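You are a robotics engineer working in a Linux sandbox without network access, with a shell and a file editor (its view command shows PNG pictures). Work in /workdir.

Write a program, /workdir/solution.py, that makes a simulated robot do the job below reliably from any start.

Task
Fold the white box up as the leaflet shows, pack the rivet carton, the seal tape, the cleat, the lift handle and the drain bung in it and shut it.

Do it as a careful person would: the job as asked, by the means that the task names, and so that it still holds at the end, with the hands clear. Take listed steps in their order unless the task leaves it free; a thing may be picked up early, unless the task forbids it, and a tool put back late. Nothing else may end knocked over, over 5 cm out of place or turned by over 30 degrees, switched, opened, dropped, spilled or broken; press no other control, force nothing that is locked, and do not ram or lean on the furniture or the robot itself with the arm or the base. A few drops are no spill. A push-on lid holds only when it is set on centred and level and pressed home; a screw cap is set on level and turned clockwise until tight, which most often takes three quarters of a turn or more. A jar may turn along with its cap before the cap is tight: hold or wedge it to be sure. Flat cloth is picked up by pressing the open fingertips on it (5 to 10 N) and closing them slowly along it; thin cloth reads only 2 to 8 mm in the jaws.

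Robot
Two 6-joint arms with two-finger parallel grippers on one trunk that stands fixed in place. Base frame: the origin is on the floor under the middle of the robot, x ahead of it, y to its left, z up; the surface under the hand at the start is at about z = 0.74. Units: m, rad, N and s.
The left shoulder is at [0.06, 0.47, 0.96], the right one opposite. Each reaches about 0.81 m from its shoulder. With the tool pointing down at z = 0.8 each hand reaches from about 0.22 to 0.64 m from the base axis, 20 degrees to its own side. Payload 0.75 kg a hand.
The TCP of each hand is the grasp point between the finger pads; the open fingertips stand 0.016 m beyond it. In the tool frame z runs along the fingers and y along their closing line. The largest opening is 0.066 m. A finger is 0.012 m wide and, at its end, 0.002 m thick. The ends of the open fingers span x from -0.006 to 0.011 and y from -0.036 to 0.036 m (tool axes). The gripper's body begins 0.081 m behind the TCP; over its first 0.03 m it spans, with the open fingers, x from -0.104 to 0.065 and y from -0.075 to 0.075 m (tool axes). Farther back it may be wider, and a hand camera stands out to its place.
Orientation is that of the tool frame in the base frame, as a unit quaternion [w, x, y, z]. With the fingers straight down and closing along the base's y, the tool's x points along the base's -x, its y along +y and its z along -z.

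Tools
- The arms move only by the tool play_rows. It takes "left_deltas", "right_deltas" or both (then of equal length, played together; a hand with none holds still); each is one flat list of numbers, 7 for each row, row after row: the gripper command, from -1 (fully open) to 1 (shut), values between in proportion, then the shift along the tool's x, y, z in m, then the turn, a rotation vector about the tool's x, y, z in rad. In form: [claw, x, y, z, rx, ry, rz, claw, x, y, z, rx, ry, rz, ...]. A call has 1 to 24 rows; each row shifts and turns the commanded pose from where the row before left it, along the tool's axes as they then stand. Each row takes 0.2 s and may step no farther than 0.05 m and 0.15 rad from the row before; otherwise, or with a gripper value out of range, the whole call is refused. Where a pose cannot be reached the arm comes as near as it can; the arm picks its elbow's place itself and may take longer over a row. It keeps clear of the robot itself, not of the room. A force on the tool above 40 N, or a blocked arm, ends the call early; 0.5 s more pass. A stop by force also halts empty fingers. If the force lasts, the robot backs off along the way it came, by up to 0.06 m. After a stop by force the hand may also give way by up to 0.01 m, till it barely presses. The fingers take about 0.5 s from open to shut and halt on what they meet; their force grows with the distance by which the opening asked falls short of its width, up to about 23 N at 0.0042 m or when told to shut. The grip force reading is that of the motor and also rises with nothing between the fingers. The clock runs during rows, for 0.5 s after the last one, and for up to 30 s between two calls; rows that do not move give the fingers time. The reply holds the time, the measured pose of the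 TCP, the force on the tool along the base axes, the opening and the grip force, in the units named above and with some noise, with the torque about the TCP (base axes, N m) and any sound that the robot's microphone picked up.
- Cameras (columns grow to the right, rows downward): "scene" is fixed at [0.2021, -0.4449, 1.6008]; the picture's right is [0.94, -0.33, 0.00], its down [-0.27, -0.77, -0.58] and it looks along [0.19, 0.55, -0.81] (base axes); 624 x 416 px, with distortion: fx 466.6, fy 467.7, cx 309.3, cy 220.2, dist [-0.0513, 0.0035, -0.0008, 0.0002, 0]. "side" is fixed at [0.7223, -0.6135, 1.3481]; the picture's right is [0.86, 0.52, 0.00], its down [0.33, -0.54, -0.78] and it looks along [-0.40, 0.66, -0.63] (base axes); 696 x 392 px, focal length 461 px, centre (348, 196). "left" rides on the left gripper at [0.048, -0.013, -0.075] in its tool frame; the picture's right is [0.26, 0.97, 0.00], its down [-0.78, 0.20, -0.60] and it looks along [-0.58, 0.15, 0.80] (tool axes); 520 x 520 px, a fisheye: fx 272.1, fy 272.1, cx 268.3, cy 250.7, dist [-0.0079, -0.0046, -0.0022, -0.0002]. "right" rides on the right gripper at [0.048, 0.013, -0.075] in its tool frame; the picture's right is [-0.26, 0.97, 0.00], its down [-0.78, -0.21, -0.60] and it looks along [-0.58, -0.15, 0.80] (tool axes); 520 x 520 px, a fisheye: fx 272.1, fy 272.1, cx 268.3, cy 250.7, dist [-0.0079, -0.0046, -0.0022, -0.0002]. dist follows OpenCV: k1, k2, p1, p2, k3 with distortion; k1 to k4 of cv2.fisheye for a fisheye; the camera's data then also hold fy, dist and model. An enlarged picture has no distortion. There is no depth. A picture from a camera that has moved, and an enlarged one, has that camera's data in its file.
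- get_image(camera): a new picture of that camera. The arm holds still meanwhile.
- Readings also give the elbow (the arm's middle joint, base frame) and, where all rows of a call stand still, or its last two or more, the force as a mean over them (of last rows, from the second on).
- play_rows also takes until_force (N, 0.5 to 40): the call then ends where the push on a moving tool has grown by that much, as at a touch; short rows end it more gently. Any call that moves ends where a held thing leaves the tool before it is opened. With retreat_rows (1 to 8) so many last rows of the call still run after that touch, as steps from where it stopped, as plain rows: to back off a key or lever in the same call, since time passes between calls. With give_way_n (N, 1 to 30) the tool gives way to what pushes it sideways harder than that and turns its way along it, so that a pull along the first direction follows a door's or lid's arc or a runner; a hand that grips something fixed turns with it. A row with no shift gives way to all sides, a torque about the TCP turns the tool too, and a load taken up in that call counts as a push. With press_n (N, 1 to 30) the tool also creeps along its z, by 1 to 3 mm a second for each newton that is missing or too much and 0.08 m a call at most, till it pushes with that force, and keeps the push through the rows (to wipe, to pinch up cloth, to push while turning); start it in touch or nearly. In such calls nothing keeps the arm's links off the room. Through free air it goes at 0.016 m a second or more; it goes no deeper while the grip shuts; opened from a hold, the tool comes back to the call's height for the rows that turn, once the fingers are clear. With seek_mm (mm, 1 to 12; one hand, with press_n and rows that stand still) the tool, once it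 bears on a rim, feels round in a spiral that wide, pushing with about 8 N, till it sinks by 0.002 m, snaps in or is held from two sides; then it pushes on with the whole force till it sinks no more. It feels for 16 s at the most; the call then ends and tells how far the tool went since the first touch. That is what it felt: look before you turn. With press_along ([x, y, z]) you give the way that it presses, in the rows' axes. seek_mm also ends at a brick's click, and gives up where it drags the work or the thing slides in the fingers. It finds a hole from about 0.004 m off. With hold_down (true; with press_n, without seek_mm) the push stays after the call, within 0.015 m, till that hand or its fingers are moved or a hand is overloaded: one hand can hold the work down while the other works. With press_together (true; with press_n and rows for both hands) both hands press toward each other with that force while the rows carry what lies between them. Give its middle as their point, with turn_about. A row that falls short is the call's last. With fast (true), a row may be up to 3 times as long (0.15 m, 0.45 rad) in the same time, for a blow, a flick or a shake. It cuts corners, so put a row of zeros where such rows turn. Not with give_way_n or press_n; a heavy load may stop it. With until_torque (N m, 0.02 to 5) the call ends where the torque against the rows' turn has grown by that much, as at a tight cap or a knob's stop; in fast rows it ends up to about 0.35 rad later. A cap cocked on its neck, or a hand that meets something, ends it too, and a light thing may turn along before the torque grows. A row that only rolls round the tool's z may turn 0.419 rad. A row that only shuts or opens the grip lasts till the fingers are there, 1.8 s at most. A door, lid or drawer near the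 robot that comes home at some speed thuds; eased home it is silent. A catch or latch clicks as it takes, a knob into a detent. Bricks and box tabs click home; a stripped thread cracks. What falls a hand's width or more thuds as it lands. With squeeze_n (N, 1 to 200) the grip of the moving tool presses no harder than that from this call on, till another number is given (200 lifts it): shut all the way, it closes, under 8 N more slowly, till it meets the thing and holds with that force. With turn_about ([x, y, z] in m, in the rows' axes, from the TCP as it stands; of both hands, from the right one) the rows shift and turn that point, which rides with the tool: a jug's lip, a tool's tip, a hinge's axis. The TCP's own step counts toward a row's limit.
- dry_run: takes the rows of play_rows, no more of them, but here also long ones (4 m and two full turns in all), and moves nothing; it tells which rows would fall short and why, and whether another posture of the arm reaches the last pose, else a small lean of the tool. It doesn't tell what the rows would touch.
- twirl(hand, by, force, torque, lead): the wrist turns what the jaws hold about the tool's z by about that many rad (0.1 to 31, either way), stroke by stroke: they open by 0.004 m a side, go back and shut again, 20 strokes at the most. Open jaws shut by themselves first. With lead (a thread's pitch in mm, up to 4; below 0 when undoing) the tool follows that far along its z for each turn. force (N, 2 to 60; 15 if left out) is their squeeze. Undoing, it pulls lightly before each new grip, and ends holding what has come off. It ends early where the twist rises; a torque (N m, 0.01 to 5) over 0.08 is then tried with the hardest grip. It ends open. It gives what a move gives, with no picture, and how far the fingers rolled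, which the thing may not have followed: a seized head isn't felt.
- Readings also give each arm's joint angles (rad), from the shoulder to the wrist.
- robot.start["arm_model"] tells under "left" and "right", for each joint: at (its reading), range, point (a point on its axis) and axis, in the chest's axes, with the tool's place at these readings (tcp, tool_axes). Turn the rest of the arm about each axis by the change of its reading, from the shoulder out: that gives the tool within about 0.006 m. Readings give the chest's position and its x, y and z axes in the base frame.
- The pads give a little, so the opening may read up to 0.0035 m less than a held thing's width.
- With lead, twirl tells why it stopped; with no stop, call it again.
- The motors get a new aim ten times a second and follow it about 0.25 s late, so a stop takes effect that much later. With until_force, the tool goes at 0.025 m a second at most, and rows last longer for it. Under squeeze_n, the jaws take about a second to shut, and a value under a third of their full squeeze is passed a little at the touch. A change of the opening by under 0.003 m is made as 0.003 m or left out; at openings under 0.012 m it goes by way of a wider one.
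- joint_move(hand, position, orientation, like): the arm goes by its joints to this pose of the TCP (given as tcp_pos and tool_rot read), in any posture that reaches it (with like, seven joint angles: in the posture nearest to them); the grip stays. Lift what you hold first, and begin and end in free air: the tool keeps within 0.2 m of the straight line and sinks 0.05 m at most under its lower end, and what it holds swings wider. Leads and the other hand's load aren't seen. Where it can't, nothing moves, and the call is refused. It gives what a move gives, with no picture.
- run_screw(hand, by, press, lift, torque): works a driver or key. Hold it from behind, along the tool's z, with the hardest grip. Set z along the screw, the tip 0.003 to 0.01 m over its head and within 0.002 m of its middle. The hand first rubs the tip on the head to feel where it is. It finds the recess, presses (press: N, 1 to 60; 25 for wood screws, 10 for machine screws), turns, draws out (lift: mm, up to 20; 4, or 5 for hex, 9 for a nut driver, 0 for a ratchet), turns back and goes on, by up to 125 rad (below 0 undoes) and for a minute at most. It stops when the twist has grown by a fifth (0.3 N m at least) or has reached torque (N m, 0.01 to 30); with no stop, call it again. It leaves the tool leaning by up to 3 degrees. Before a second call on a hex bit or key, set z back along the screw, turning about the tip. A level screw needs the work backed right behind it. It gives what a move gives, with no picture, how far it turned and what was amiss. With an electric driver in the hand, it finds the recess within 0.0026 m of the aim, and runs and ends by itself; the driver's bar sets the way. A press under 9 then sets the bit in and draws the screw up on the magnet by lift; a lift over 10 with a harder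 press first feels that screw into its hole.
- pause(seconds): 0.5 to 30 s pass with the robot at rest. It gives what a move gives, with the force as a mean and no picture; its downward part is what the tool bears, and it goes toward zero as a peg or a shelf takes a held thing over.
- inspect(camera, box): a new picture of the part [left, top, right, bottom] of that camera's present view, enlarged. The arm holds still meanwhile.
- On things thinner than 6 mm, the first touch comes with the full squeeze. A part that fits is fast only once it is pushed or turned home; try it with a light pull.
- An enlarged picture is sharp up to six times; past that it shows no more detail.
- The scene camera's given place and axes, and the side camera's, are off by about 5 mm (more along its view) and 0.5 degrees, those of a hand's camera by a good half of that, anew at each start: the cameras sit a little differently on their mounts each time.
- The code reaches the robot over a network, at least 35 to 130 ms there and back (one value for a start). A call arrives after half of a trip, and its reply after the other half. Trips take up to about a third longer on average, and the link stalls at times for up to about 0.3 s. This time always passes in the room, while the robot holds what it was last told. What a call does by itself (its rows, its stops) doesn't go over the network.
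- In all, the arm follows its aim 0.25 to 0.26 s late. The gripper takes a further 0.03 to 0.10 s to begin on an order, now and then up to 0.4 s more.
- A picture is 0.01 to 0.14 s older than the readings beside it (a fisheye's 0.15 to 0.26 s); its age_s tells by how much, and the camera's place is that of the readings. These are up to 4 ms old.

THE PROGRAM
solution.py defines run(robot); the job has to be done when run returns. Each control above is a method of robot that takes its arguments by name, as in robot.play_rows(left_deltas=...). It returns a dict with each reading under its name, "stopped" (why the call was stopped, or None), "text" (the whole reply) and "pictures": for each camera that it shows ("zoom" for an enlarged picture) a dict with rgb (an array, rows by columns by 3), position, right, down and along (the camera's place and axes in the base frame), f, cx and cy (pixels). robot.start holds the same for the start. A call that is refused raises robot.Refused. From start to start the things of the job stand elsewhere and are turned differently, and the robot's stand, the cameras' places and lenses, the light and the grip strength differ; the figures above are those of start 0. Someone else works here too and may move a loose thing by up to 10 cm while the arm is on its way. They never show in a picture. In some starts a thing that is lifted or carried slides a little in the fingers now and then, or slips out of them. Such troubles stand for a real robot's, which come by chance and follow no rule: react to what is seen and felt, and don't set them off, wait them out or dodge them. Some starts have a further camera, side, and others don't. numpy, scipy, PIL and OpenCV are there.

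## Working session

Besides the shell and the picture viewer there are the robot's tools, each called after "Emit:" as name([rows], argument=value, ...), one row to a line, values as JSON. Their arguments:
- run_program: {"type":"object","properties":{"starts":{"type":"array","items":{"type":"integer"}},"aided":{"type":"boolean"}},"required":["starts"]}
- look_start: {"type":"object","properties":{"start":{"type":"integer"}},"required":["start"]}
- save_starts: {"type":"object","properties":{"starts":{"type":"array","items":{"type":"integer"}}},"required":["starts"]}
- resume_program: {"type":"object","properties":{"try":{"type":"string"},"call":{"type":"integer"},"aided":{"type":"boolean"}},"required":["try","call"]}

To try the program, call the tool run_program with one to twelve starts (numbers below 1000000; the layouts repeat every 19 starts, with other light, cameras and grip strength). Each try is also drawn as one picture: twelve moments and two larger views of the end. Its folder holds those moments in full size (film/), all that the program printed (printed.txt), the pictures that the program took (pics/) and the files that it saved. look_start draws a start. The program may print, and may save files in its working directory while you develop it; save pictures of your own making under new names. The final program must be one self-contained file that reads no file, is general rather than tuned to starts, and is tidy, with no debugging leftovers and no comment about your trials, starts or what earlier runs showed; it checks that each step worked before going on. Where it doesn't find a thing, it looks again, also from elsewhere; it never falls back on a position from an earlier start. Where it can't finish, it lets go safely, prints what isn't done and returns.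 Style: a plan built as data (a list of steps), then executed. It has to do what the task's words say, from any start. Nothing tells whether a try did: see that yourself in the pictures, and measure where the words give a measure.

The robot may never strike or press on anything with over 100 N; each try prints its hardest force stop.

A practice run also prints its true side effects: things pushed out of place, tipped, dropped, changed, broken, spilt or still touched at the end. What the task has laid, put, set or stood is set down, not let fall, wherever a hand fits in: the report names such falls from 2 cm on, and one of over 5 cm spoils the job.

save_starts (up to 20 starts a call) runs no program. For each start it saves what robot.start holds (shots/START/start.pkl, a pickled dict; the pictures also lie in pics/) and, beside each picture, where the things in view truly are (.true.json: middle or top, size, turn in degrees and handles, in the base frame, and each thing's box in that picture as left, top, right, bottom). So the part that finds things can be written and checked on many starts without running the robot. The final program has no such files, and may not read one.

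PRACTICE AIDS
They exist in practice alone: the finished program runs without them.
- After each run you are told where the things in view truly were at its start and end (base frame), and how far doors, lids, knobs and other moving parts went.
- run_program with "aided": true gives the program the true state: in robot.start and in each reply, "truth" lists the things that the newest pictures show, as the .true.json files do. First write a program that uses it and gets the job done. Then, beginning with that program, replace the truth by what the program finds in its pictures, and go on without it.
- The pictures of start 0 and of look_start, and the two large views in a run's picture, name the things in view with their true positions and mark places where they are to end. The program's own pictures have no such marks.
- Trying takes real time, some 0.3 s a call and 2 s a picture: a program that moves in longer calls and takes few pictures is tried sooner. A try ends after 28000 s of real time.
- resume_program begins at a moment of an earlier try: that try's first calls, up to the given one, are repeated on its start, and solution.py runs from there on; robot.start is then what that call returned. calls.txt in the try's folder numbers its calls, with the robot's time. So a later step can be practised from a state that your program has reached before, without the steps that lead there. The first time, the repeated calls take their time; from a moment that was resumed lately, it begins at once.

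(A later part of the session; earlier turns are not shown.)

View /workdir/pics/a.png

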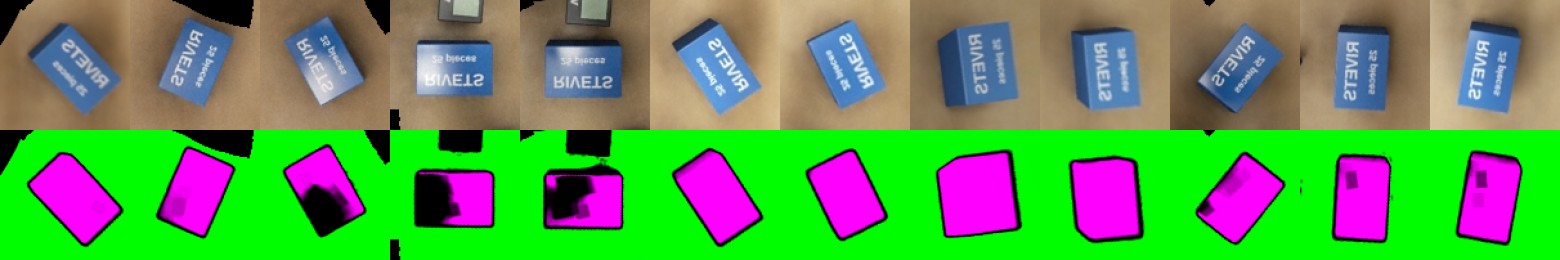

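```bash
cd /workdir && cat > /tmp/e.py <<'EOF'
exec(open('/workdir/dev/ed.py').read())
ed('things','[("blue", 11, -15, 30, 41), ("blue", 11, 15, 30, 41)], (0, 12, 38)','''[("blue", 11, 0, 60, 41), ("cool", 11, -15, 30, 41), ("cool", 11, 15, 30, 41)],
     (0, 12, 38)''','''            "red": ramp(red, 0.25, 0.5),
            "brass": ramp(blue, -0.15, -0.45) * ramp(red, 0.45, 0.3), "core": ramp(cool, 0.3, 0.15) * ramp(red, 0.45, 0.3),
''','''            "brass": cv2.morphologyEx(ramp(blue, -0.15, -0.45) * ramp(red, 0.45, 0.3), cv2.MORPH_CLOSE, np.ones((7, 7))),
            "red": ramp(red, 0.25, 0.5), "cool": ramp(cool, 0.2, 0.45), "core": ramp(cool, 0.3, 0.15) * ramp(red, 0.45, 0.3),
''')
EOF
python3 /tmp/e.py; python3 dev/mk.py all; (python3 dev/evs.py carton 074_start1 074_start3 076; python3 dev/evs.py bung 076) | cut -d' ' -f2- | tr '\n' ' ' & python3 dev/evt.py 055_start11 074_start14 076 | sed -E 's/\| ([0-9.]+) [a-z ]*/\1 /g' > /tmp/o.txt; wait; echo; cat /tmp/o.txt; W=150 bash dev/p.sh 076_start44 39 | head -24; W=150 bash dev/p.sh 076_start206 398 | head -8
```

```text
388:0.86>0.94/8 455:0.87>0.82/1 470:0.52>0.80/3 074_start14 406:0.43>0.79/3 408:0.43>0.76/3 076_start107 399:0.89>0.91/2 408:0.92>0.96/1 473:0.64>0.66/9 482:0.81>0.80/3 428:0.88>0.94/5 454:0.90>0.93/4 419:0.88>0.91/4 076_start107 484:0.88>0.89/1 576:0.73>0.81/1 527:0.05>0.87/4 530:0.89>0.92/4 524:0.78>0.79/1 531:0.65>0.76/1 591:0.30>0.60/3 
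076_start65 0.79/5 0.90/3 0.70/4 0.74/4 0.84/3 0.00 0.49 0.38 0.36 0.00 
076_start44 0.76/2 0.77/0 0.84/2 0.82/3 0.87/2 0.00 0.34 0.34 0.36 0.00 
076_start23 0.72/4 0.81/4 0.73/4 0.75/4 0.88/4 0.00 0.35 0.37 0.33 0.00 
076_start206 0.63/3 0.93/1 0.71/1 0.67/3 0.72/1 0.00 0.43 0.38 0.33 0.01 
076_start148 0.72/1 0.91/2 0.74/2 0.80/1 0.83/2 0.00 0.38 0.32 0.32 0.01 
076_start107 0.72/5 0.85/7 0.81/6 0.91/5 0.89/6 0.00 0.41 0.39 0.33 0.01 
074_start14 0.47/5 0.85/9 0.73/9 0.84/9 0.73/10 0.01 0.39 0.38 0.31 0.00 
055_start11 0.64/2 0.72/3 0.69/2 0.57/2 0.71/0 0.00 0.39 0.34 0.32 0.01 
thing 39 rivet carton 0.66 off[2 1]-2 tilt 0
thing 39 seal tape 0.76 off[0 0]-82 tilt 0
thing 39 cleat 0.87 off[2 0]0 tilt 0
thing 39 lift handle 0.83 off[3 1]0 tilt 0
thing 39 drain bung 0.83 off[2 0]0 tilt 11
== 39 find the blank and the things
place -110 > 4 [300. 180. 7.] ['6 left joints@0', '7 right joints@0']
seen 50 880/1008 off[3 -1]0
seen 55 737/792 off[3 -1]0
!! call 60 LEFT l8
61 roll | l [114.7 -125.8 11.5] e[-2.5 4.7 -5.1] F[0.8 2.8 21.4] g25.7
pic 62 off[-11 3]6
seen 69 823/872 far~0 off[3 -1]0 far=0
TROUBLE 69 fold the far side up - the side did not come off the table ['fold_side', 'start_side']
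pic 70 off[3 -1]0
seen 80 1212/1306 far~-1 ffe~1 fbe~0 off[3 -1]0 far=0 fbe=0
seen 85 694/745 off[3 -1]0
89 roll | l [117.1 -127.1 12. ] e[-0. 3.4 -4.6] F[1.8 2.8 22.6] g24.8
pic 90 off[3 8]2
seen 97 809/850 far~-0 off[3 -1]-0 far=0
TROUBLE 97 fold the far side up - the side did not come off the table ['fold_side', 'start_side']
pic 98 off[3 -1]-0
seen 108 1146/1254 far~-0 ffe~1 fbe~0 off[3 -1]-0 far=0 fbe=0
seen 113 670/718 off[3 -1]-0
seen 400 540/768 back~38 off[2 -1]0
!! call 402 LEFT l10
403 near wing | l [-53.3 190.6 94.1] e[2.6 -2.1 -0.1] F[-2.4 -0.5 2. ] g14.2
pic 404 off[2 -1]0
seen 409 577/814 back~37 nw~60 off[1 0]-0 nw=61
TROUBLE 409 crease the near wing - the wing does not stay square ['crease_wing']
pic 410 off[1 0]-0
seen 422 756/1206 back~37 nw~60 off[1 -1]-0 back=38 fbe=86(90) nw=61
```

```bash
cd /workdir && python3 - <<'EOF'
import glob,re
for d in sorted(glob.glob('runs/06[68]*')+glob.glob('runs/07[46]*')):
    L=[re.sub(r' +',' ',l.strip()).replace('[ ','[') for l in open(d+'/out.txt')]
    for i,l in enumerate(L):
        if re.match(r'\d+ roll \|',l):
            prev=[x for x in L[:i] if x.startswith('seen')][-1]; nxt=[x for x in L[i:] if x.startswith('seen')][0]
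            print(d[9:].replace('start',''), re.search(r'off\S* \S*',prev).group(), l.split('| l')[1], '|', ' '.join(L[i+1].split()[2:]), '|', re.search(r'(far|near)~\S+',nxt).group())
EOF
sed -n '/^def resting/,/^def side_wedge/p' dev/moves.py
```

```text
9 off[5 2]0  [112.8 -128.9 13.8] e[-4.3 1.6 -2.8] F[-3. 6.4 28.3] g33.2 | off[-19 -10]9 far=44 | far~18
9 off[5 1]-0  [-112.1 -134. 14.5] e[5. -3.5 -2.2] F[-10. 7.5 26.6] g33.5 | off[25 -10]-6 near=45 | near~20
1 off[-4 0]-0  [111.1 -126.7 13.6] e[-6.1 3.8 -3. ] F[-4.4 7. 27.1] g34.3 | off[-24 -5]5 far=46 | far~20
1 off[-5 0]-0  [-115.6 -132.9 14.1] e[1.6 -2.4 -2.5] F[-10.4 8.5 25.1] g34.8 | off[8 -9]-4 tilt 1 near=45 | near~20
14 off[-5 -4]-1  [110.2 -125.6 14.7] e[-6.9 4.9 -1.9] F[-8.9 7.8 31.3] g34.2 | off[-28 -10]6 far=45 | far~19
14 off[-8 -2]-0  [-115.9 -137.9 12.5] e[1.2 -7.4 -4.1] F[-10.6 8.6 29. ] g24.0 | off[-5 -3]-1 tilt 1 nfe=-4 | near~1
14 off[-7 -2]-1  [-110.4 -135. 14.4] e[6.7 -4.5 -2.3] F[-10.8 9. 26.1] g34.2 | off[9 -10]-4 near=45 | near~20
2 off[2 -2]0  [113.1 -127.2 11.9] e[-4. 3.3 -4.8] F[-7. 6.8 26.7] g27.5 | off[-26 -19]12 tilt 1 far=18 | far~17
2 off[1 -3]-1  [-110.5 -134.4 13.4] e[6.7 -3.9 -3.2] F[-8.8 5.6 23.3] g33.0 | off[31 -25]-11 near=44 | near~19
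3 off[1 -2]0  [118. -129.4 11.9] e[0.8 1.1 -4.7] F[3.7 0.1 20.1] g25.2 | off[3 7]2 | far~0
3 off[1 -2]1  [114.7 -128.4 13.3] e[-2.4 2.1 -3.3] F[0.8 4.3 24.5] g32.5 | off[-12 -1]5 far=45 | far~20
5 off[2 -1]0  [111.6 -126.8 12.4] e[-5.6 3.7 -4.2] F[-4.6 7.8 28.1] g27.9 | off[-21 -11]8 tilt 1 far=19 front=-4 | far~17
5 off[2 -1]-1  [-111.9 -135.3 14.2] e[5.2 -4.8 -2.4] F[-10. 3.7 24.6] g34.3 | off[20 -14]-6 near=44 | near~19
7 off[0 -2]-0  [115.3 -126.4 13.8] e[-1.8 4.1 -2.8] F[-0.7 7.6 25.2] g34.8 | off[-14 -6]5 far=46 | far~20
7 off[0 -3]-0  [-114.1 -133.4 14.3] e[3. -2.9 -2.3] F[-11.5 9.1 26.1] g35.0 | off[14 -10]-3 near=45 | near~20
1 off[-4 -1]-0  [112.5 -127.1 14. ] e[-4.6 3.4 -2.6] F[-5.3 8.2 28. ] g34.3 | off[-23 -5]6 far=46 | far~20
1 off[-4 0]-0  [-116.1 -132.9 13.8] e[1. -2.4 -2.8] F[-10.8 8.7 25.4] g34.8 | off[7 -9]-4 near=45 | near~20
10 off[-1 2]0  [114. -127.4 11.9] e[-3.1 3.1 -4.7] F[0.1 4.5 23.1] g27.5 | off[-23 -8]9 tilt 1 far=16 | far~16
10 off[-2 2]-0  [-113.9 -134.2 13.5] e[3.2 -3.7 -3.1] F[-9.1 6.9 24.9] g33.3 | off[24 -20]-10 near=44 | near~20
14 off[-5 -4]-1  [111. -125.4 14. ] e[-6.1 5.1 -2.6] F[-8.1 7.4 30.5] g33.9 | off[-29 -10]6 far=45 | far~19
14 off[-7 -3]-0  [-114.8 -134.7 14.2] e[2.4 -4.2 -2.5] F[-10. 8.9 25.9] g34.5 | off[7 -14]-5 near=45 | near~20
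2 off[2 -3]-0  [111.3 -127.8 12. ] e[-5.8 2.7 -4.6] F[-7.4 6.3 26. ] g27.5 | off[-26 -18]12 tilt 1 far=18 | far~17
2 off[2 -4]-0  [-114.8 -134.4 13.4] e[2.4 -3.9 -3.2] F[-8.2 4.7 22.3] g33.2 | off[25 -23]-9 near=44 | near~19
3 off[2 -1]0  [114.2 -127.5 14. ] e[-2.9 3. -2.7] F[-0.5 7.7 25.1] g34.6 | off[-16 -7]5 far=46 | far~19
3 off[2 -1]-0  [-113.9 -134.2 14.5] e[3.2 -3.7 -2.1] F[-10.4 8.5 26.2] g34.6 | off[15 -10]-3 near=45 | near~19
7 off[1 -3]-0  [115. -126. 13.8] e[-2.1 4.5 -2.8] F[0.2 5.7 24.4] g33.6 | off[-13 -3]5 far=46 | far~20
7 off[1 -3]-0  [-119.9 -129.5 10.5] e[-2.8 1. -6.1] F[-14.1 11.9 23.9] g23.6 | off[5 6]-1 | near~0
7 off[2 -3]-1  [-113.3 -133.7 14.3] e[3.8 -3.2 -2.3] F[-11.1 7.6 25. ] g35.0 | off[15 -11]-4 tilt 1 near=45 | near~20
107 off[-3 -3]-1  [111.9 -126.8 13.6] e[-5.3 3.7 -3. ] F[-6.5 5.6 27.5] g33.6 | off[-27 -10]7 far=44 | far~19
107 off[-4 -2]-0  [-109.7 -133.5 13.6] e[7.5 -3. -3. ] F[-12. 3.9 25.2] g34.4 | off[14 -11]-4 near=44 | near~19
148 off[0 1]0  [113.2 -127.1 14.1] e[-4. 3.4 -2.5] F[-1.1 7.3 26.5] g34.2 | off[-20 -7]6 far=46 | far~20
148 off[-1 0]-0  [-116.2 -132.8 14.3] e[1. -2.3 -2.3] F[-10.2 10. 26.4] g34.9 | off[8 -4]-2 near=46 | near~20
206 off[2 0]0  [112.1 -124.9 13.7] e[-5. 5.6 -2.9] F[-7.9 6.4 29.7] g33.3 | off[-23 -9]8 far=45 | far~19
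206 off[1 -1]0  [-112.6 -135. 13.5] e[4.6 -4.5 -3.1] F[-9.6 6.2 24.6] g33.7 | off[21 -15]-6 near=45 | near~19
23 off[0 -4]0  [110.6 -123.5 11. ] e[-6.6 7. -5.7] F[-2.8 4.3 22.4] g26.0 | off[-19 1]6 far=7 | far~7
23 off[0 -4]0  [-110.2 -134.9 13.6] e[7. -4.4 -3. ] F[-8.6 5. 23.2] g34.5 | off[18 -14]-5 near=45 | near~19
44 off[3 -1]0  [114.7 -125.8 11.5] e[-2.5 4.7 -5.1] F[0.8 2.8 21.4] g25.7 | off[-11 3]6 | far~0
44 off[3 -1]0  [117.1 -127.1 12. ] e[-0. 3.4 -4.6] F[1.8 2.8 22.6] g24.8 | off[3 8]2 | far~-0
44 off[3 -1]-0  [116.1 -128.1 13.6] e[-1. 2.4 -3. ] F[0.5 5.2 24.7] g32.8 | off[-14 -4]6 far=44 | far~19
44 off[2 -1]-0  [-114.3 -133.4 14.4] e[2.8 -2.9 -2.2] F[-11.9 8.4 26. ] g34.7 | off[14 -8]-3 near=46 | near~20
65 off[4 1]0  [113.4 -127.2 12.5] e[-3.8 3.3 -4.2] F[-1.2 5.4 23.7] g25.8 | off[3 11]2 | far~-0
65 off[4 1]0  [114. -127.4 14.4] e[-3.1 3.1 -2.2] F[-3.8 8.3 27.3] g34.2 | off[-15 -7]7 far=46 | far~20
65 off[4 1]0  [-115.6 -133.6 14.5] e[1.5 -3.1 -2.1] F[-10.7 7.4 25.7] g34.2 | off[19 -11]-5 near=45 | near~19
def resting(goal, force):
    """The goal raised so that the fingertips' lowest corner is at its height, pressing down."""
    drop = 0.0055 * abs(goal.r[2, 0]) + (goal.gap / 2 + 0.002) * abs(goal.r[2, 1])
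    return goal.but(UP * drop, push=-UP * force)


def pin(box, u, v, tilt, heading, force=10, gap=50, camera=180):
    """Both fingertips press the board to the table."""
    return resting(at(box, (u, v, 3), lean(tilt, heading), heading + camera, gap), force)


def ear_pinch(box, s, u=105.2, v=-130.5, gap=36, force=5):
    """The jaws across the end of a flat front ear, the inner finger at u, in the slit beside it."""
    return at(box, (s * (u + gap / 2), v, 0 if force else 1), -UP, 90, gap, -force * UP)


def ear_roll(box, s, angles, force=5):
    """The pinched ear turns its side up. The inner finger leans on the table, which adds to the squeeze."""
    return [swung(box, SIDES[s], ear_pinch(box, s), a).but(gap=0.028, push=rz(box.yaw) @ [-0.4 * s, 0, -1] * force)
            for a in angles]


def side_wedge(box, s, angle, clear=0, inward=0, upward=0):
```

```bash
cd /workdir && sed -n '/^def wing_pinch/,/^def side_grip/p;/^def wing_turn/,/^def flap_turn/p;/^def grasp/,/^def slots/p' dev/moves.py; W=150 bash dev/p.sh 076_start206 378 | head -7;  W=150 bash dev/p.sh 076_start206 422 | head -7; python3 dev/mont.py 4 400 $(ls runs/076_start206/p{399,404}_* runs/076_start65/p58[1]_* runs/076_start65/p60[01]_*)
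```

```text
def wing_turn(box, s, angles):
    name = SIDES[s] + " wing"
    return [grip(box.copy({name: a}), name, 125 * s, 230, -90 - s * np.interp(a, [30, 135], [5, 20]), s) for a in angles]


def flap_turn(box, poses):
def wing_pinch(box, s, steps, out=0):
    """One finger on the wing's edge, the other behind the lid; each step is the wing's angle and the jaws' skew."""
    name, path = SIDES[s] + " wing", []
    for angle, skew in steps:
        along, across = polar(42, 180 - angle - skew)
        gap = across + 3 + (along + 7 * np.sign(skew)) * np.tan(np.radians(skew))
        path.append(grip(box.copy({name: 180 - skew}), name, (96.5 + along - out) * s, 225, 8 * s - 90, 1,
                         gap, gap / 2 - across - 1.5))
    return path


def side_grip(box, s, tilt=0):
def grasp(thing, t, turn, tilt, skew=0):
    """The open jaws round a thing that lies at t; they are turned on it and lean along their faces."""
    r = rz(np.radians(turn + skew)) @ ry(np.radians(tilt)) @ DOWN
    goal = Goal([thing.grip[0], 0, 0.003], r, min(thing.width(turn) + 0.018 + 0.0007 * abs(skew), OPEN))
    depth = min((thing.grip[1] - resting(goal, 0).p[2]) / -r[2, 2], 0.012)
    return goal.but(p=t[:3, :3] @ ([thing.grip[0], 0, thing.grip[1]] + depth * r[:, 2]) + t[:3, 3], r=t[:3, :3] @ r)


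def slots(box, thing, turn):
seen 386 594/840 back~37 off[2 -2]-0
seen 395 573/843 back~38 nw~74 off[2 -2]0 nw=75
== 395 fold the near wing
seen 400 540/768 back~38 off[2 -1]0
!! call 402 LEFT l10
403 near wing | l [-53.3 190.6 94.1] e[2.6 -2.1 -0.1] F[-2.4 -0.5 2. ] g14.2
pic 404 off[2 -1]0
seen 422 756/1206 back~37 nw~60 off[1 -1]-0 back=38 fbe=86(90) nw=61
seen 426 417/560 off[3 -3]-0 nbe=86(90)
seen 435 550/808 back~36 off[1 0]-0
!! call 437 LEFT l18
438 near wing | l [-54.5 193.7 93.4] e[1.4 1. -0.8] F[-0.8 -0.3 1.4] g13.2
pic 439 off[-2 2]1 tilt 1 nw=162
seen 444 559/804 back~37 nw~91 off[3 -1]-0 tilt 1 nw=93
```

View /workdir/pics/a.png

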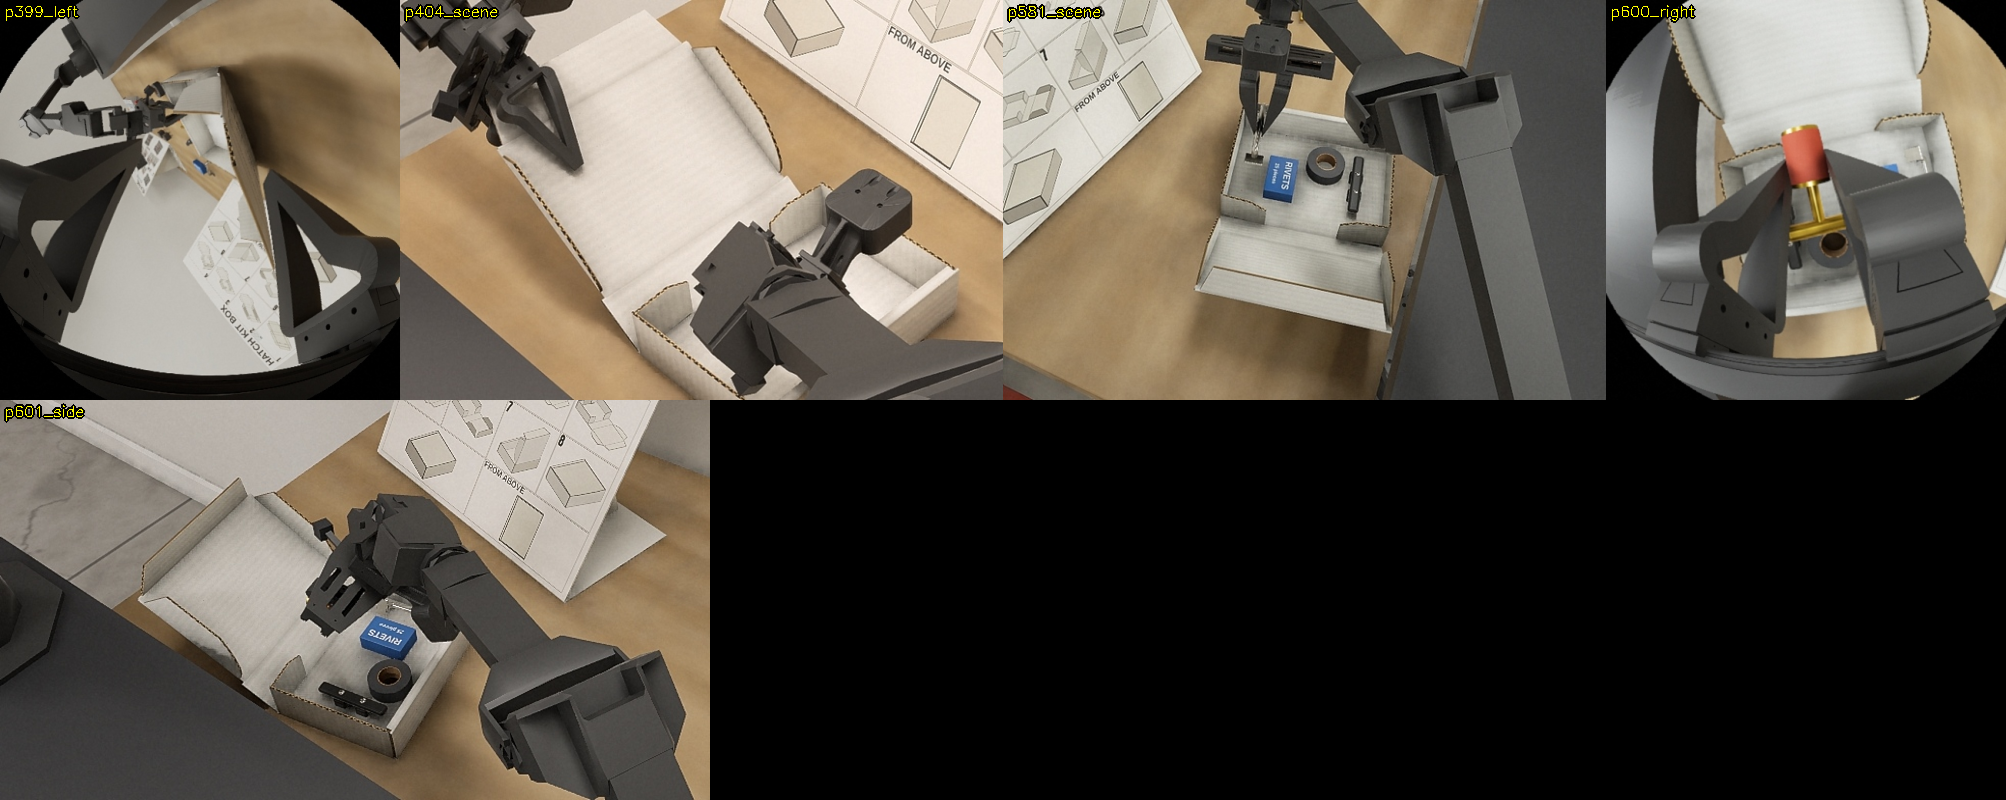

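```bash
cd /workdir && cat > /tmp/e.py <<'EOF'
exec(open('/workdir/dev/ed.py').read())
ed('things','(31, 6)','(29, 0)','(-23, -22)','(-24, -23)','(66, 0)','(67, 0)','(-21, 33)','(-21, 32)')
ed('job','for u in (106, 102)]','for u in (106, 100.8)]','ear_pinch(box, s, 102, -129.5','ear_pinch(box, s, 101.3, -129.5',
'''        if self.box[name] < 88:
''','''        self.fold_wing(s)
        if self.box[name] < 88:
''')
EOF
python3 /tmp/e.py; python3 dev/mk.py all; cat > /tmp/l2.py <<'EOF'
exec(open('/workdir/dev/vt.py').read())
ims=[]
for d in sorted(glob.glob('/workdir/runs/07[456]*')):
  run=d.split('/')[-1]
  for n in re.findall(r'seen (\d+) \S+ back~\d+ lid~',open(d+'/out.txt').read()):
    b,V,loose,es=watch_at(run,int(n))
    tb,seen=true_box(es,b); b0=b.copy()
    firm = np.flatnonzero(~CARRIED[EDGE_PANEL][:, [INDEX[name] for name in loose]].any(1))
    seek_place(b,V,0.03,0.21,firm); p=np.round(difference(tb.t,b.t)*1000)[[0,1,5]]; seek_lid(b,V); a=np.round(b.lid_angles[:2])
    m,s=locate(b0,V,0.03,loose)
    print(run,n,len(V),p,a,np.round(b0.lid_angles[:2]),m.sum(),s.sum())
    if n=='533': ims+=[drawm(v,b0) for v in V]
sheet(ims,330)
EOF
python3 /tmp/l2.py
```

```text
074_start1 521 4 [-4.  1.  7.] [88. 86.] [90. 86.] 261 498
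074_start10 593 4 [-2.  0.  2.] [88. 86.] [90. 84.] 194 416
074_start3 530 4 [ 2. -4.  0.] [88. 86.] [93. 83.] 254 510
075_start7 553 4 [ 1. -4. 11.] [92. 82.] [92. 84.] 204 407
076_start148 533 4 [ 1.  4. -2.] [84. 88.] [81. 84.] 159 434
076_start148 546 4 [-1. -2. 21.] [88. 92.] [84. 95.] 254 458
076_start206 625 4 [  1.  -1. -14.] [88. 90.] [90. 85.] 309 626
076_start44 584 4 [ 2. -2.  4.] [92. 84.] [89. 88.] 281 504
076_start65 642 4 [ 4. -1.  8.] [88. 88.] [86. 94.] 287 480
```

View /workdir/pics/a.png

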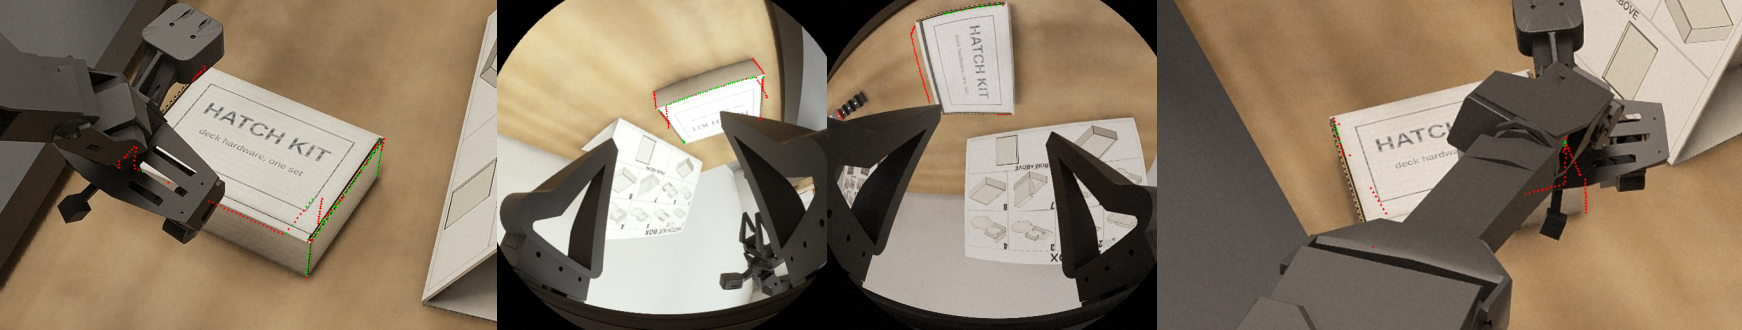

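```bash
cd /workdir && cat > /tmp/e.py <<'EOF'
exec(open('/workdir/dev/ed.py').read())
ed('vision','for k in (0, 0.14)]','for k in (0, 0.26)]',
'''        return sum(v.evidence(tried(angles), pick) + np.sum(v.stray(beyond, 0.002) - 3 * v.stray(rim, 0.004)) for v in views)
''','''        seen = sum(v.evidence(tried(angles), pick) + np.sum(v.stray(beyond, 0.002) - 3 * v.stray(rim, 0.004)) for v in views)
        return seen - min(abs(angles[1] - box["back"] - box["lid"]), 15)
''','range(0, 93, 4)','range(0, 97, 4)')
ed('job','''            self.find_box(LID, 0.03)
''','''            self.park("right")
            self.watch("left", shift=0.025, loose=dict.fromkeys(("back", "lid"), (0, 95)))
''','def find_box(self, creases, shift=0.13):','def find_box(self, creases):','self.watch(*HANDS, shift=shift, loose=loose)','self.watch(*HANDS, shift=0.13, loose=loose)')
EOF
python3 /tmp/e.py; python3 dev/mk.py all; sed -i 's/    tb,seen=true_box(es,b); b0/    loose.pop("flap"); b["flap"]=88; tb,seen=true_box(es,b); b0/' /tmp/l2.py; python3 /tmp/l2.py & sed -i 's/for n in LID}/for n in LID[:2]}/' /tmp/l1.py; python3 /tmp/l1.py > /tmp/o.txt; wait; cat /tmp/o.txt
```

```text
074_start1 521 4 [-4.  1.  7.] [88. 90.] [90. 88.] 267 445
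074_start10 593 4 [-2.  0.  2.] [92. 86.] [90. 85.] 192 362
074_start3 530 4 [ 2. -4.  0.] [92. 84.] [93. 83.] 212 407
075_start7 553 4 [ 1. -4. 11.] [92. 86.] [89. 79.] 155 302
076_start148 533 4 [ 1.  4. -2.] [92. 88.] [88. 87.] 154 350
076_start148 546 4 [-1. -2. 21.] [92. 86.] [88. 84.] 130 332
076_start206 625 4 [  1.  -1. -14.] [92. 86.] [91. 86.] 254 437
076_start44 584 4 [ 2. -2.  4.] [92. 86.] [89. 91.] 202 408
076_start65 642 4 [ 4. -1.  8.] [92. 86.] [89. 87.] 162 308
073_start5 551 () [-0.  2. -3.] [88. 93. 86.] [86. 92. 88.] 137 279 2.7
073_start5 551 ('side',) [-1.  3. -4.] [88. 93. 86.] [87. 92. 88.] 108 198 1.9
070_start5 583 () [ 0. -0. -5.] [63. 58. 94.] [59. 63. 89.] 135 325 2.6
070_start5 583 ('side',) [-1.  1. 15.] [63. 58. 94.] [91. 85. 88.] 27 115 1.9
054_start0 548 () [-0. -2.  0.] [50. 41. 59.] [52. 38. 64.] 344 688 2.8
054_start0 548 ('side',) [ 0. -2.  1.] [50. 41. 59.] [57. 32. 68.] 250 523 2.1
054_start0 556 () [-0. -3.  0.] [75. 41. 59.] [51. 40. 61.] 278 516 2.6
054_start0 556 ('side',) [-0. -4.  3.] [75. 41. 59.] [61. 29. 62.] 128 292 2.0
055_start11 661 () [-2.  1.  1.] [88. 95. 85.] [89. 88. 88.] 174 322 2.8
055_start11 661 ('side',) [-2.  1.  3.] [88. 95. 85.] [87. 87. 88.] 110 216 2.0
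```

```bash
cd /workdir && cat > /tmp/e.py <<'EOF'
exec(open('/workdir/dev/ed.py').read())
put('vision','''
def locate(box, views, shift, loose):
    """Fit the box to pictures; it may be off by shift (m), and the creases in loose anywhere in their ranges."""
    firm = np.flatnonzero(~CARRIED[EDGE_PANEL][:, [INDEX[name] for name in loose]].any(1))
    seek_place(box, views, shift, min(7 * shift, 0.6), firm)
    if shift > 0.04:
        seek_place(box, views, 0.02, 0.14, firm)
    settled = list(box.locked)
    if "lid" in loose:
        seek_lid(box, views)
        settled += ["back", "lid"]
    for name, (low, high) in loose.items():
        if name not in settled:
            seek_crease(box, views, name, low, high)
    creases = np.radians([0] + [0 if name in settled else 5 if name in loose else 2 for name in NAMES[1:]])
    refine(box, views, (7, 5, 4, 3, 2, 2), [0.004, 0.004, 0, 0, 0, 0.025], creases, [0.0005] * 3 + [0.002] * 3)
    return sum(v.matched.astype(int) for v in views), sum(v.sought.astype(int) for v in views)
''')
ed('things','''    @property
    def sure(self):
        """How well it must be seen from close by; much else on the table is grey."""
        return SEEN if self.parts[0][0] in ("blue", "red") else 0.5
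''','''    @property
    def sure(self):
        """How well it must be seen from close by: much else on the table is grey, and what fell may lie on its side."""
        return SEEN if self.parts[0][0] in ("blue", "red") else 0.42 if self.fell else 0.5
''','self.squeeze, self.t = name, parts, squeeze, None','self.squeeze, self.t, self.fell = name, parts, squeeze, None, False')
ed('moves','/ -r[2, 2], 0.012)','/ -r[2, 2], 0.015 if thing.fell else 0.012)',
'''def in_tray(box, t):
    return (np.abs((inv(box.t) @ t)[:2, 3]) < [0.1, 0.073]).all()''','''def in_tray(box, t, margin=0.0):
    return (np.abs((inv(box.t) @ t)[:2, 3]) - margin < [0.1, 0.073]).all()''')
put('job','''
    def seek_thing(self, thing, near=None):
        """Look for a thing where it should be, then all over the table; tells whether it was seen."""
        if near is not None and self.look_at(thing, near):
            return True
        views = []
        for h in HANDS:
            self.park()
            views += self.tour(h, OVER_TABLE[h])
        self.note_things(Overhead(views))
        return thing.t is not None and self.look_at(thing, thing.t[:3, 3])

    def look_at(self, thing, near):
        (hand, goal), = self.rig.roomiest({h: look_down(h, near, tilt)} for tilt in (0, 20, 40) for h in HANDS[::-1]).items()
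        self.go_alone(hand, goal)
        return self.sight(thing, hand, near)

    def pack(self, name):
        rig, thing = self.rig, self.things[name]
        for _ in range(8):
            require(thing.t is not None or self.seek_thing(thing), f"the {name} was not found")
            rig.ground.mark(self.loose_things())
            self.make_room(lambda box: [rig.roomiest(slot_reach(box, h, thing) for h in HANDS)], [thing])
            rig.ground.mark(self.loose_things(but=thing))
            planned, (hand, grip, place) = thing.t, Packer(rig, self.box, thing).plan()
            print("   plan", hand, grip, in_tray(self.box, place))
            hover = backed(grasp(thing, planned, *grip), 0.05, OPEN).but(UP * 0.04)
            self.go_alone(hand, hover)
            if not self.sight(thing, hand, planned[:3, 3]):
                require(self.seek_thing(thing, planned[:3, 3]), f"the {name} was not found")
                self.go_alone(hand, hover)
            if thing.align(planned):
                self.shift(thing, hand, grip, place)
                if in_tray(self.box, thing.t):
                    del self.things[name]
                    return
        raise Trouble(f"the {name} could not be held")

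    def shift(self, thing, hand, grip, place):
        """Take a thing and set it down at a place; if it is lost on the way, see where it went."""
        rig, width, squeeze = self.rig, thing.width(grip[0]), thing.squeeze
        take, drop = grasp(thing, thing.t, *grip), grasp(thing, place, *grip[:2]).but(gap=0)

        def held():
            return bool(0.4 * width < rig.gap(hand) < width + 0.012)

        rig.move(**{hand: take.but(UP * 0.028)})
        rig.settle(hand, 0.0015, tries=2)
        rig.move(speed=0.05, **{hand: take})
        show("take", hand)
        require(rig.miss(hand)[2] > -0.007, "the fingers met something")
        rig.move(rest=7, squeeze=squeeze, **{hand: take.but(gap=0)})
        self.taken_at[hand], rig.lost_at = take, take.p
        show("shut", hand)
        for path in ([take.but(UP * CARRY, gap=0)], rig.way(hand, take.but(UP * CARRY), drop.but(UP * CARRY))):
            if held():
                rig.move(speed=0.12, squeeze=squeeze, **{hand: path})
        if held() and in_tray(self.box, place):
            slot = inv(self.box.t) @ place
            self.watch(hand, shift=0.035)
            place = self.box.t @ slot
            drop = grasp(thing, place, *grip[:2]).but(gap=0)
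            rig.move(squeeze=squeeze, **{hand: drop.but(UP * CARRY)})
        if held():
            rig.settle(hand, 0.0015, tries=2, squeeze=squeeze)
            rig.move(speed=0.05, squeeze=squeeze, **{hand: drop})
        show("drop", hand)
        arrived = held()
        del self.taken_at[hand]
        here = rig.here(hand).but(gap=min(rig.gap(hand) + 0.007, OPEN))
        rig.move(**{hand: [here] * 4 + [here.but(UP * (drop.p[2] + CARRY - here.p[2]))]})
        thing.t, thing.fell = place, thing.fell or not arrived
        if not arrived and not self.seek_thing(thing, rig.lost_at):
            require(in_tray(self.box, pose(rig.lost_at, DOWN), 0.03), f"the {thing.name} was lost")
            thing.t = self.box.t
''')
ed('job','''    def park(self, *hands):''','''    def go_alone(self, hand, goal):
        self.park(OTHER[hand])
        self.go(hand, goal)

    def park(self, *hands):''')
ed('all','99, 3','99, 5')
EOF
python3 /tmp/e.py; python3 dev/mk.py all; python3 dev/dry.py 0 | cut -c1-200; python3 dev/mk.py all 076_start107 241
```

```text
0 1:-27>5@295,180,5 1:-2>6@295,180,5 2:-43>2@445,220,-19 5:-3>6@445,239,-29 7:-19>5@415,201,-13 8:-116>5@375,107,9 13:-5>6@385,107,2 16:-44>5@355,74,-9 r r> r r r r cpu 13
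```

Emit:
resume_program(try="076_start107", call=241, aided=true)

```text
start 107: the program ran to its end; ended at 736 s after 178 calls; force stops 0; side effects: none; picture: runs/077_start107/film.png
truly, at the start (base frame, m): white box middle [0.414, 0.212, 0.741], turned 1.0 degrees; rivet carton middle [0.304, -0.219, 0.75], turned -29.0 degrees; white box inside top [0.414, 0.214, 0.743], turned 1.0 degrees; seal tape middle [0.539, -0.081, 0.749], turned -146.0 degrees; cleat middle [0.554, -0.271, 0.749], turned 38.0 degrees; lift handle middle [0.353, -0.049, 0.75], turned 119.0 degrees; drain bung middle [0.443, -0.11, 0.75], turned -19.0 degrees; lamp rocker middle [0.37, -0.33, 0.759], turned -87.0 degrees; white box left front ear middle [0.29, 0.107, 0.741], turned to -0.0 degrees (shut 90.0, open 0.0); white box front wall middle [0.416, 0.111, 0.741], turned to -0.0 degrees (shut 90.0, open 0.0); white box wall top middle [0.417, 0.083, 0.741], turned to -0.0 degrees (shut 90.0, open 0.0); white box inner wall middle [0.418, 0.056, 0.741], turned to -0.0 degrees (shut 90.0, open 0.0); voltmeter middle [0.455, -0.345, 0.754], turned -86.0 degrees; white box left side middle [0.288, 0.21, 0.741], turned to 0.0 degrees (shut 90.0, open 0.0); lamp rocker middle [0.37, -0.386, 0.759], turned -94.0 degrees; cube relay middle [0.53, -0.355, 0.758], turned -85.0 degrees
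truly, at the end (base frame, m): white box middle [0.345, 0.098, 0.741], turned -10.0 degrees; rivet carton middle [0.304, -0.219, 0.75], turned -29.0 degrees; white box inside top [0.345, 0.1, 0.743], turned -10.0 degrees; seal tape middle [0.539, -0.081, 0.749], turned -146.0 degrees; cleat middle [0.554, -0.271, 0.749], turned 38.0 degrees; lift handle middle [0.353, -0.049, 0.75], turned 119.0 degrees; drain bung middle [0.443, -0.11, 0.75], turned -19.0 degrees; white box lid flap middle [0.383, 0.319, 0.878], turned to 66.0 degrees (shut 90.0, open 0.0); white box left lid wing middle [0.278, 0.275, 0.832], turned to 95.1 degrees (shut 90.0, open 0.0); lamp rocker middle [0.37, -0.386, 0.759], turned -94.0 degrees; lamp rocker middle [0.37, -0.442, 0.759], turned -88.0 degrees; lamp rocker middle [0.37, -0.33, 0.759], turned -87.0 degrees; horn rocker middle [0.37, -0.498, 0.759], turned -92.0 degrees; white box lid middle [0.374, 0.268, 0.815], turned to -0.3 degrees (shut 90.0, open 0.0); power outlet barrel middle [0.455, -0.42, 0.76], turned -90.0 degrees; voltmeter middle [0.455, -0.345, 0.754], turned -86.0 degrees
truly, parts that move: white box left front ear turns from 90 (shut) to 0 (open) degrees: -0 at the start, -30.7 to 151.9 on the way, 89.6 at the end; white box front wall turns from 90 (shut) to 0 (open) degrees: -0 at the start, -3.1 to 90.9 on the way, 89.5 at the end; white box wall top turns from 90 (shut) to 0 (open) degrees: -0 at the start, -0.1 to 97.4 on the way, 80.9 at the end; white box inner wall turns from 90 (shut) to 0 (open) degrees: -0 at the start, -0 to 110.6 on the way, 98.1 at the end; white box left side turns from 90 (shut) to 0 (open) degrees: 0 at the start, 0 to 149.3 on the way, 89.9 at the end; white box left lid wing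 turns from 90 (shut) to 0 (open) degrees: 0 at the start, 0 to 166.2 on the way, 95.1 at the end; white box left back ear turns from 90 (shut) to 0 (open) degrees: 0 at the start, -31.1 to 154.3 on the way, 86 at the end; white box back wall turns from 90 (shut) to 0 (open) degrees: -0 at the start, -1.1 to 38.2 on the way, 37.9 at the end
```

```bash
cd /workdir && W=150 bash dev/p.sh 077_start107 | head -26; tail -3 runs/077_start107/out.txt | cut -c1-150; sed -n '/^def run/,$p' dev/devtools.py
```

```text
place -120 > 4 [375. 114. 13.] ['6 right joints@4', '7 right joints@1']
seen 250 808/992 off[-4 -1]0 far=85 fbe=84 ffe=86 front=49 nbe=86 nfe=85
seen 256 679/825 off[-4 -1]0 near=84
258 rolled | r [-4.2 -68.8 7.2] e[-4.2 1.1 -5. ] F[-4.8 -3.6 5.4] g36.5
pic 259 off[-4 -1]0 ffe=90 front=89 inner=57 near=90 nfe=90 top=97
264 tilted | r [-2.8 -74. 11.4] e[0.2 -0.4 -1.5] F[2.3 4.7 -1.4] g36.5
pic 265 off[-6 -9]0 far=90
266 shut | r [2. -71.8 20.7] e[5. 1.8 7.8] F[0.8 1.4 1.4] g9.5
pic 267 off[-2 2]1 tilt 4 inner=111 top=69
seen 276 539/709 front~91 off[-4 0]0 ffe=90(80) front=90 inner=102 top=77(82)
== 276 roll the inner wall over
!! call 280 ['heard: click, click'] None
280 ridge | l [-2.4 -69.2 53.2] e[-2.4 0.8 -0.1] F[-0.8 -0.1 12.5] g39.5
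pic 281 off[-4 0]0 tilt 2 top=81
== 283 press the tabs home
place -7 > 6 [380. 119. 11.] ['7 right joints@1', '12 right joints@0']
seen 292 592/871 off[-5 1]-0 fbe=84(90) nbe=86(90)
seen 298 471/677 off[-4 -1]-0 nbe=86(90)
seen 308 559/747 back~1 off[-5 1]0 tilt 21
seen 318 422/711 back~42 off[-4 -2]0
== 318 lift the lid off the table
seen 323 234/512 back~42 off[-6 -4]0
seen 332 294/527 back~41 fw~74 off[-5 -3]-0 fw=74
== 332 fold the far wing
seen 336 385/613 back~42 off[-5 -4]-0
!! call 338 LEFT l16
AttributeError: 'Thing' object has no attribute 'fell'

== snap 419 end t=736.4
def run(robot):
    global JOB
    spy = Spy(robot)
    if STATE:
        spy.n, d = pickle.loads(zlib.decompress(base64.b64decode(STATE))); JOB = unplain(d); JOB.rig.robot = spy
    else: JOB = Job(spy)
    spy.rig = JOB.rig
    try: experiment(JOB)
    except Exception: print(*[l for l in traceback.format_exc().split("\n") if "~~" not in l and "^^" not in l][-8:], sep="\n")
    pickle.dump(spy.log, open('log.pkl', 'wb')); snap('end')
def show(tag, *hands):
    rig = JOB.rig
    print(rig.robot.n, tag, *[f"| {h[0]} {JOB.local(h)} e{(rig.tip(h)[:3,3]-rig.goal[h].p)@rz(JOB.box.yaw)*1000} F{np.array(rig.reply.get(h+'_mean force',rig.reply[h+'_ft_force']))@rz(JOB.box.yaw)} g{rig.gap(h)*1000:.1f}" for h in hands or HANDS])
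def peek(u=0, v=0, r=0.2, cams=('scene',), w=20):
    for c in cams: JOB.rig.look(c, JOB.box.t[:3, 3] + rz(JOB.box.yaw) @ [u, v, w] / 1000, r) if r else JOB.rig.look(c)
    print('    pic', JOB.rig.robot.n, truth_line())
def true_angle(name):
    for t in JOB.rig.robot.truth or []:
        if t['name'] == 'white box ' + name: return t['now']
    return -1
TRUE_NAME = {'front wall': 'front', 'wall top': 'top', 'inner wall': 'inner', 'back wall': 'back', 'lid': 'lid', 'lid flap': 'flap'}
for a_, b_ in (('left', 'near'), ('right', 'far')):
    TRUE_NAME.update({a_ + ' side': b_, a_ + ' front ear': b_ + ' front ear', a_ + ' back ear': b_ + ' back ear', a_ + ' lid wing': b_ + ' wing'})
def short(n): return ''.join(w[0] for w in n.split()) if ' ' in n else n
LAST = {}
_move = Rig.move
def move_checked(self, speed=0.1, rest=0, trims=None, squeeze=200, **paths):
    P = {h: paths.get(h, self.goal[h]) for h in HANDS}; P = {h: p if isinstance(p, list) else [p] for h, p in P.items()}; worst = (0,)
    for k in range(max(map(len, P.values()))):
        for n, v in self.rooms(**{h: p[min(k, len(p) - 1)] for h, p in P.items()}).items():
            if n.split()[0] in paths or n.startswith('the'): worst = min(worst, (round(v * 1000), n, k))
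    if worst[0] < 0: print('  ?? call', self.robot.n + 1, worst, where())
    return _move(self, speed, rest, trims, squeeze, **paths)
Rig.move = move_checked

def where(): return '>'.join(f.name for f in traceback.extract_stack() if hasattr(Job, f.name))

def why(**paths):
    paths = {h: p if isinstance(p, list) else [p] for h, p in paths.items()}
    return '%d %s@%d' % min((round(v * 1000), n, k) for k in range(max(map(len, paths.values()))) for n, v in JOB.rig.rooms(**{h: p[min(k, len(p) - 1)] for h, p in paths.items()}).items())

def compare(box, views, matched, sought, loose):
    T = [t for e in JOB.rig.robot.log[-len(views):] for t in e.get('truth') or []]
    JOB.rig.robot.truth = list({t['name']: t for t in T}.values()); old, JOB.box = JOB.box, box
    JOB.rig.robot.log[-1]['watch'] = (len(views), loose)
    print('    seen', JOB.rig.robot.n, f'{matched.sum()}/{sought.sum()}', *[f'{short(n)}~{JOB.box[n]:.0f}' for n in loose or ()], truth_line(True, loose or ())); JOB.box = old


def note_thing(thing, score, t):
    T = [x for e in JOB.rig.robot.log for x in e.get('truth') or [] if x['name'] == thing.name][-1:]
    print('    thing', JOB.rig.robot.n, thing.name, f'{score:.2f}', *[f"off{((x['centre'][:2] - t[:2, 3]) * 1000).round().astype(int)}{(x['yaw'] - np.degrees(np.arctan2(t[1, 0], t[0, 0])) + 90) % 180 - 90:.0f} tilt {x['tilt']}" for x in T])


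def note_place(stay, best, paths):
    print('    place', round(stay * 1000), '>', round(best[0] * 1000), (best[1] * [1000, 1000, 57.3]).round(), [why(**p) for p in paths(JOB.box.put(*best[1]))])
```

```bash
cd /workdir && echo "Thing.fell = False" >> dev/devtools.py && (cat dev/all.py; cat <<'EOF'
_all = experiment
def experiment(j):
    j.box = j.box.copy({"front": 52, "top": 56, "inner": 36}); j.step -= 1
    j.find_box(FRONT)
    _all(j)
EOF
) > dev/x1.py; python3 dev/mk.py x1 076_start107 280
```

```text
(no output)
```

Emit:
resume_program(try="076_start107", call=280, aided=true)

```text
start 107: the program ran to its end; ended at 1010 s after 314 calls; force stops 0; side effects: none; picture: runs/078_start107/film.png
truly, at the start (base frame, m): white box middle [0.414, 0.212, 0.741], turned 1.0 degrees; rivet carton middle [0.304, -0.219, 0.75], turned -29.0 degrees; white box inside top [0.414, 0.214, 0.743], turned 1.0 degrees; seal tape middle [0.539, -0.081, 0.749], turned -146.0 degrees; cleat middle [0.554, -0.271, 0.749], turned 38.0 degrees; lift handle middle [0.353, -0.049, 0.75], turned 119.0 degrees; drain bung middle [0.443, -0.11, 0.75], turned -19.0 degrees; lamp rocker middle [0.37, -0.33, 0.759], turned -87.0 degrees; white box left front ear middle [0.29, 0.107, 0.741], turned to -0.0 degrees (shut 90.0, open 0.0); white box front wall middle [0.416, 0.111, 0.741], turned to -0.0 degrees (shut 90.0, open 0.0); white box wall top middle [0.417, 0.083, 0.741], turned to -0.0 degrees (shut 90.0, open 0.0); white box inner wall middle [0.418, 0.056, 0.741], turned to -0.0 degrees (shut 90.0, open 0.0); voltmeter middle [0.455, -0.345, 0.754], turned -86.0 degrees; white box left side middle [0.288, 0.21, 0.741], turned to 0.0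 degrees (shut 90.0, open 0.0); lamp rocker middle [0.37, -0.386, 0.759], turned -94.0 degrees; cube relay middle [0.53, -0.355, 0.758], turned -85.0 degrees
truly, at the end (base frame, m): white box middle [0.346, 0.102, 0.741], turned -10.0 degrees; rivet carton middle [0.377, 0.102, 0.753], turned -99.0 degrees; white box inside top [0.346, 0.103, 0.743], turned -10.0 degrees; seal tape middle [0.32, 0.086, 0.752], turned -134.0 degrees; cleat middle [0.284, 0.115, 0.752], turned 80.0 degrees; lift handle middle [0.411, 0.094, 0.753], turned 80.0 degrees; drain bung middle [0.334, 0.141, 0.753], turned 79.0 degrees; lamp rocker middle [0.37, -0.386, 0.759], turned -94.0 degrees; lamp rocker middle [0.37, -0.442, 0.759], turned -88.0 degrees; lamp rocker middle [0.37, -0.33, 0.759], turned -87.0 degrees; horn rocker middle [0.37, -0.498, 0.759], turned -92.0 degrees; power outlet barrel middle [0.455, -0.42, 0.76], turned -90.0 degrees; voltmeter middle [0.455, -0.345, 0.754], turned -86.0 degrees; main switch grip middle [0.455, -0.488, 0.756], turned -96.0 degrees; white box left back ear middle [0.286, 0.187, 0.766], turned to 89.4 degrees (shut 90.0, open 0.0); cube relay middle [0.53, -0.421, 0.758], turned -93.0 degrees
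truly, parts that move: white box left front ear turns from 90 (shut) to 0 (open) degrees: -0 at the start, -0 to 97.2 on the way, 89.6 at the end; white box front wall turns from 90 (shut) to 0 (open) degrees: -0 at the start, -0 to 90.9 on the way, 89.5 at the end; white box wall top turns from 90 (shut) to 0 (open) degrees: -0 at the start, -0 to 97.3 on the way, 81.2 at the end; white box inner wall turns from 90 (shut) to 0 (open) degrees: -0 at the start, -0 to 110.8 on the way, 97.8 at the end; white box left side turns from 90 (shut) to 0 (open) degrees: 0 at the start, 0 to 90.7 on the way, 89.3 at the end; white box right back ear turns from 90 (shut) to 0 (open) degrees: 84.4 at the start, 83.9 to 90 on the way, 90 at the end; white box left back ear turns from 90 (shut) to 0 (open) degrees: 85.9 at the start, 85.4 to 90.1 on the way, 89.4 at the end; white box back wall turns from 90 (shut) to 0 (open) degrees: 0 at the start, -0.1 to 90.5 on the way, 87.4 at the end
```

```bash
cd /workdir && W=150 bash dev/p.sh 078_start107 | head -16; bash dev/t.sh 078; python3 dev/mk.py all
```

```text
seen 288 1001/1417 front~53 top~54 inner~36 off[-4 0]-1 far=85 fbe=84 ffe=86 front=52 inner=36 nbe=86 nfe=85 top=56
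seen 297 596/740 off[-3 -1]-1 near=86
298 rolled | r [-4.1 -69.7 6.2] e[-4.1 0.2 -6. ] F[-4. -2.2 5.6] g36.7
pic 299 off[-3 -1]-1 ffe=90 front=88 inner=68 near=91 nfe=90 top=88
305 tilted | r [-2.5 -73.9 13.3] e[0.5 -0.3 0.4] F[3.4 7.1 -0.9] g37.2
pic 306 off[-1 -13]-4 tilt 1 far=89 inner=62 top=84
307 shut | r [5. -78. 18.9] e[8. -4.4 6. ] F[2.4 4.7 1.4] g9.7
pic 308 off[3 -5]-1 tilt 3 inner=111 top=69
seen 317 523/710 front~89 off[-4 -1]0 ffe=90(80) front=90 inner=100 top=78
== 317 roll the inner wall over
!! call 322 ['heard: click, click'] None
322 ridge | l [-0. -67.8 53. ] e[-0. 2.2 -0.4] F[-1.6 1.2 11.4] g39.5
pic 323 off[-4 -1]0
== 325 press the tabs home
place -14 > 6 [360. 119. 6.] ['9 right things@1', '13 right joints@0']
seen 334 591/882 off[-5 0]-0 fbe=84(90) nbe=86(90)
# 078_start107 594 take the hands away t=1010.2
TROUBLE 404 fold the near wing - the fingers met something ['fold_wing', 'hold_tray', 'take']
```

```bash
cd /workdir && W=150 bash dev/p.sh 078_start107 380 | head -12
```

```text
380 far wing | l [56. 189.6 97.7] e[0. 1.7 -2.1] F[2.6 -1.1 -0.9] g13.4
pic 381 off[-4 -4]0 fw=165
seen 386 324/570 back~38 fw~94 off[-4 -2]-0 fw=95
== 386 crease the far wing
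place -4 > 6 [375. 121. 0.] ['8 left joints@1']
seen 398 419/706 off[-5 -2]-0 back=37
seen 403 263/479 off[-3 -5]-0
TROUBLE 404 fold the near wing - the fingers met something ['fold_wing', 'hold_tray', 'take']
pic 405 off[-3 -5]-0
seen 415 601/1100 back~37 nw~2 off[-4 -1]-0 back=37 nw=1
seen 419 313/558 off[-3 -5]-0
seen 428 379/697 back~37 off[-4 -3]-0
```

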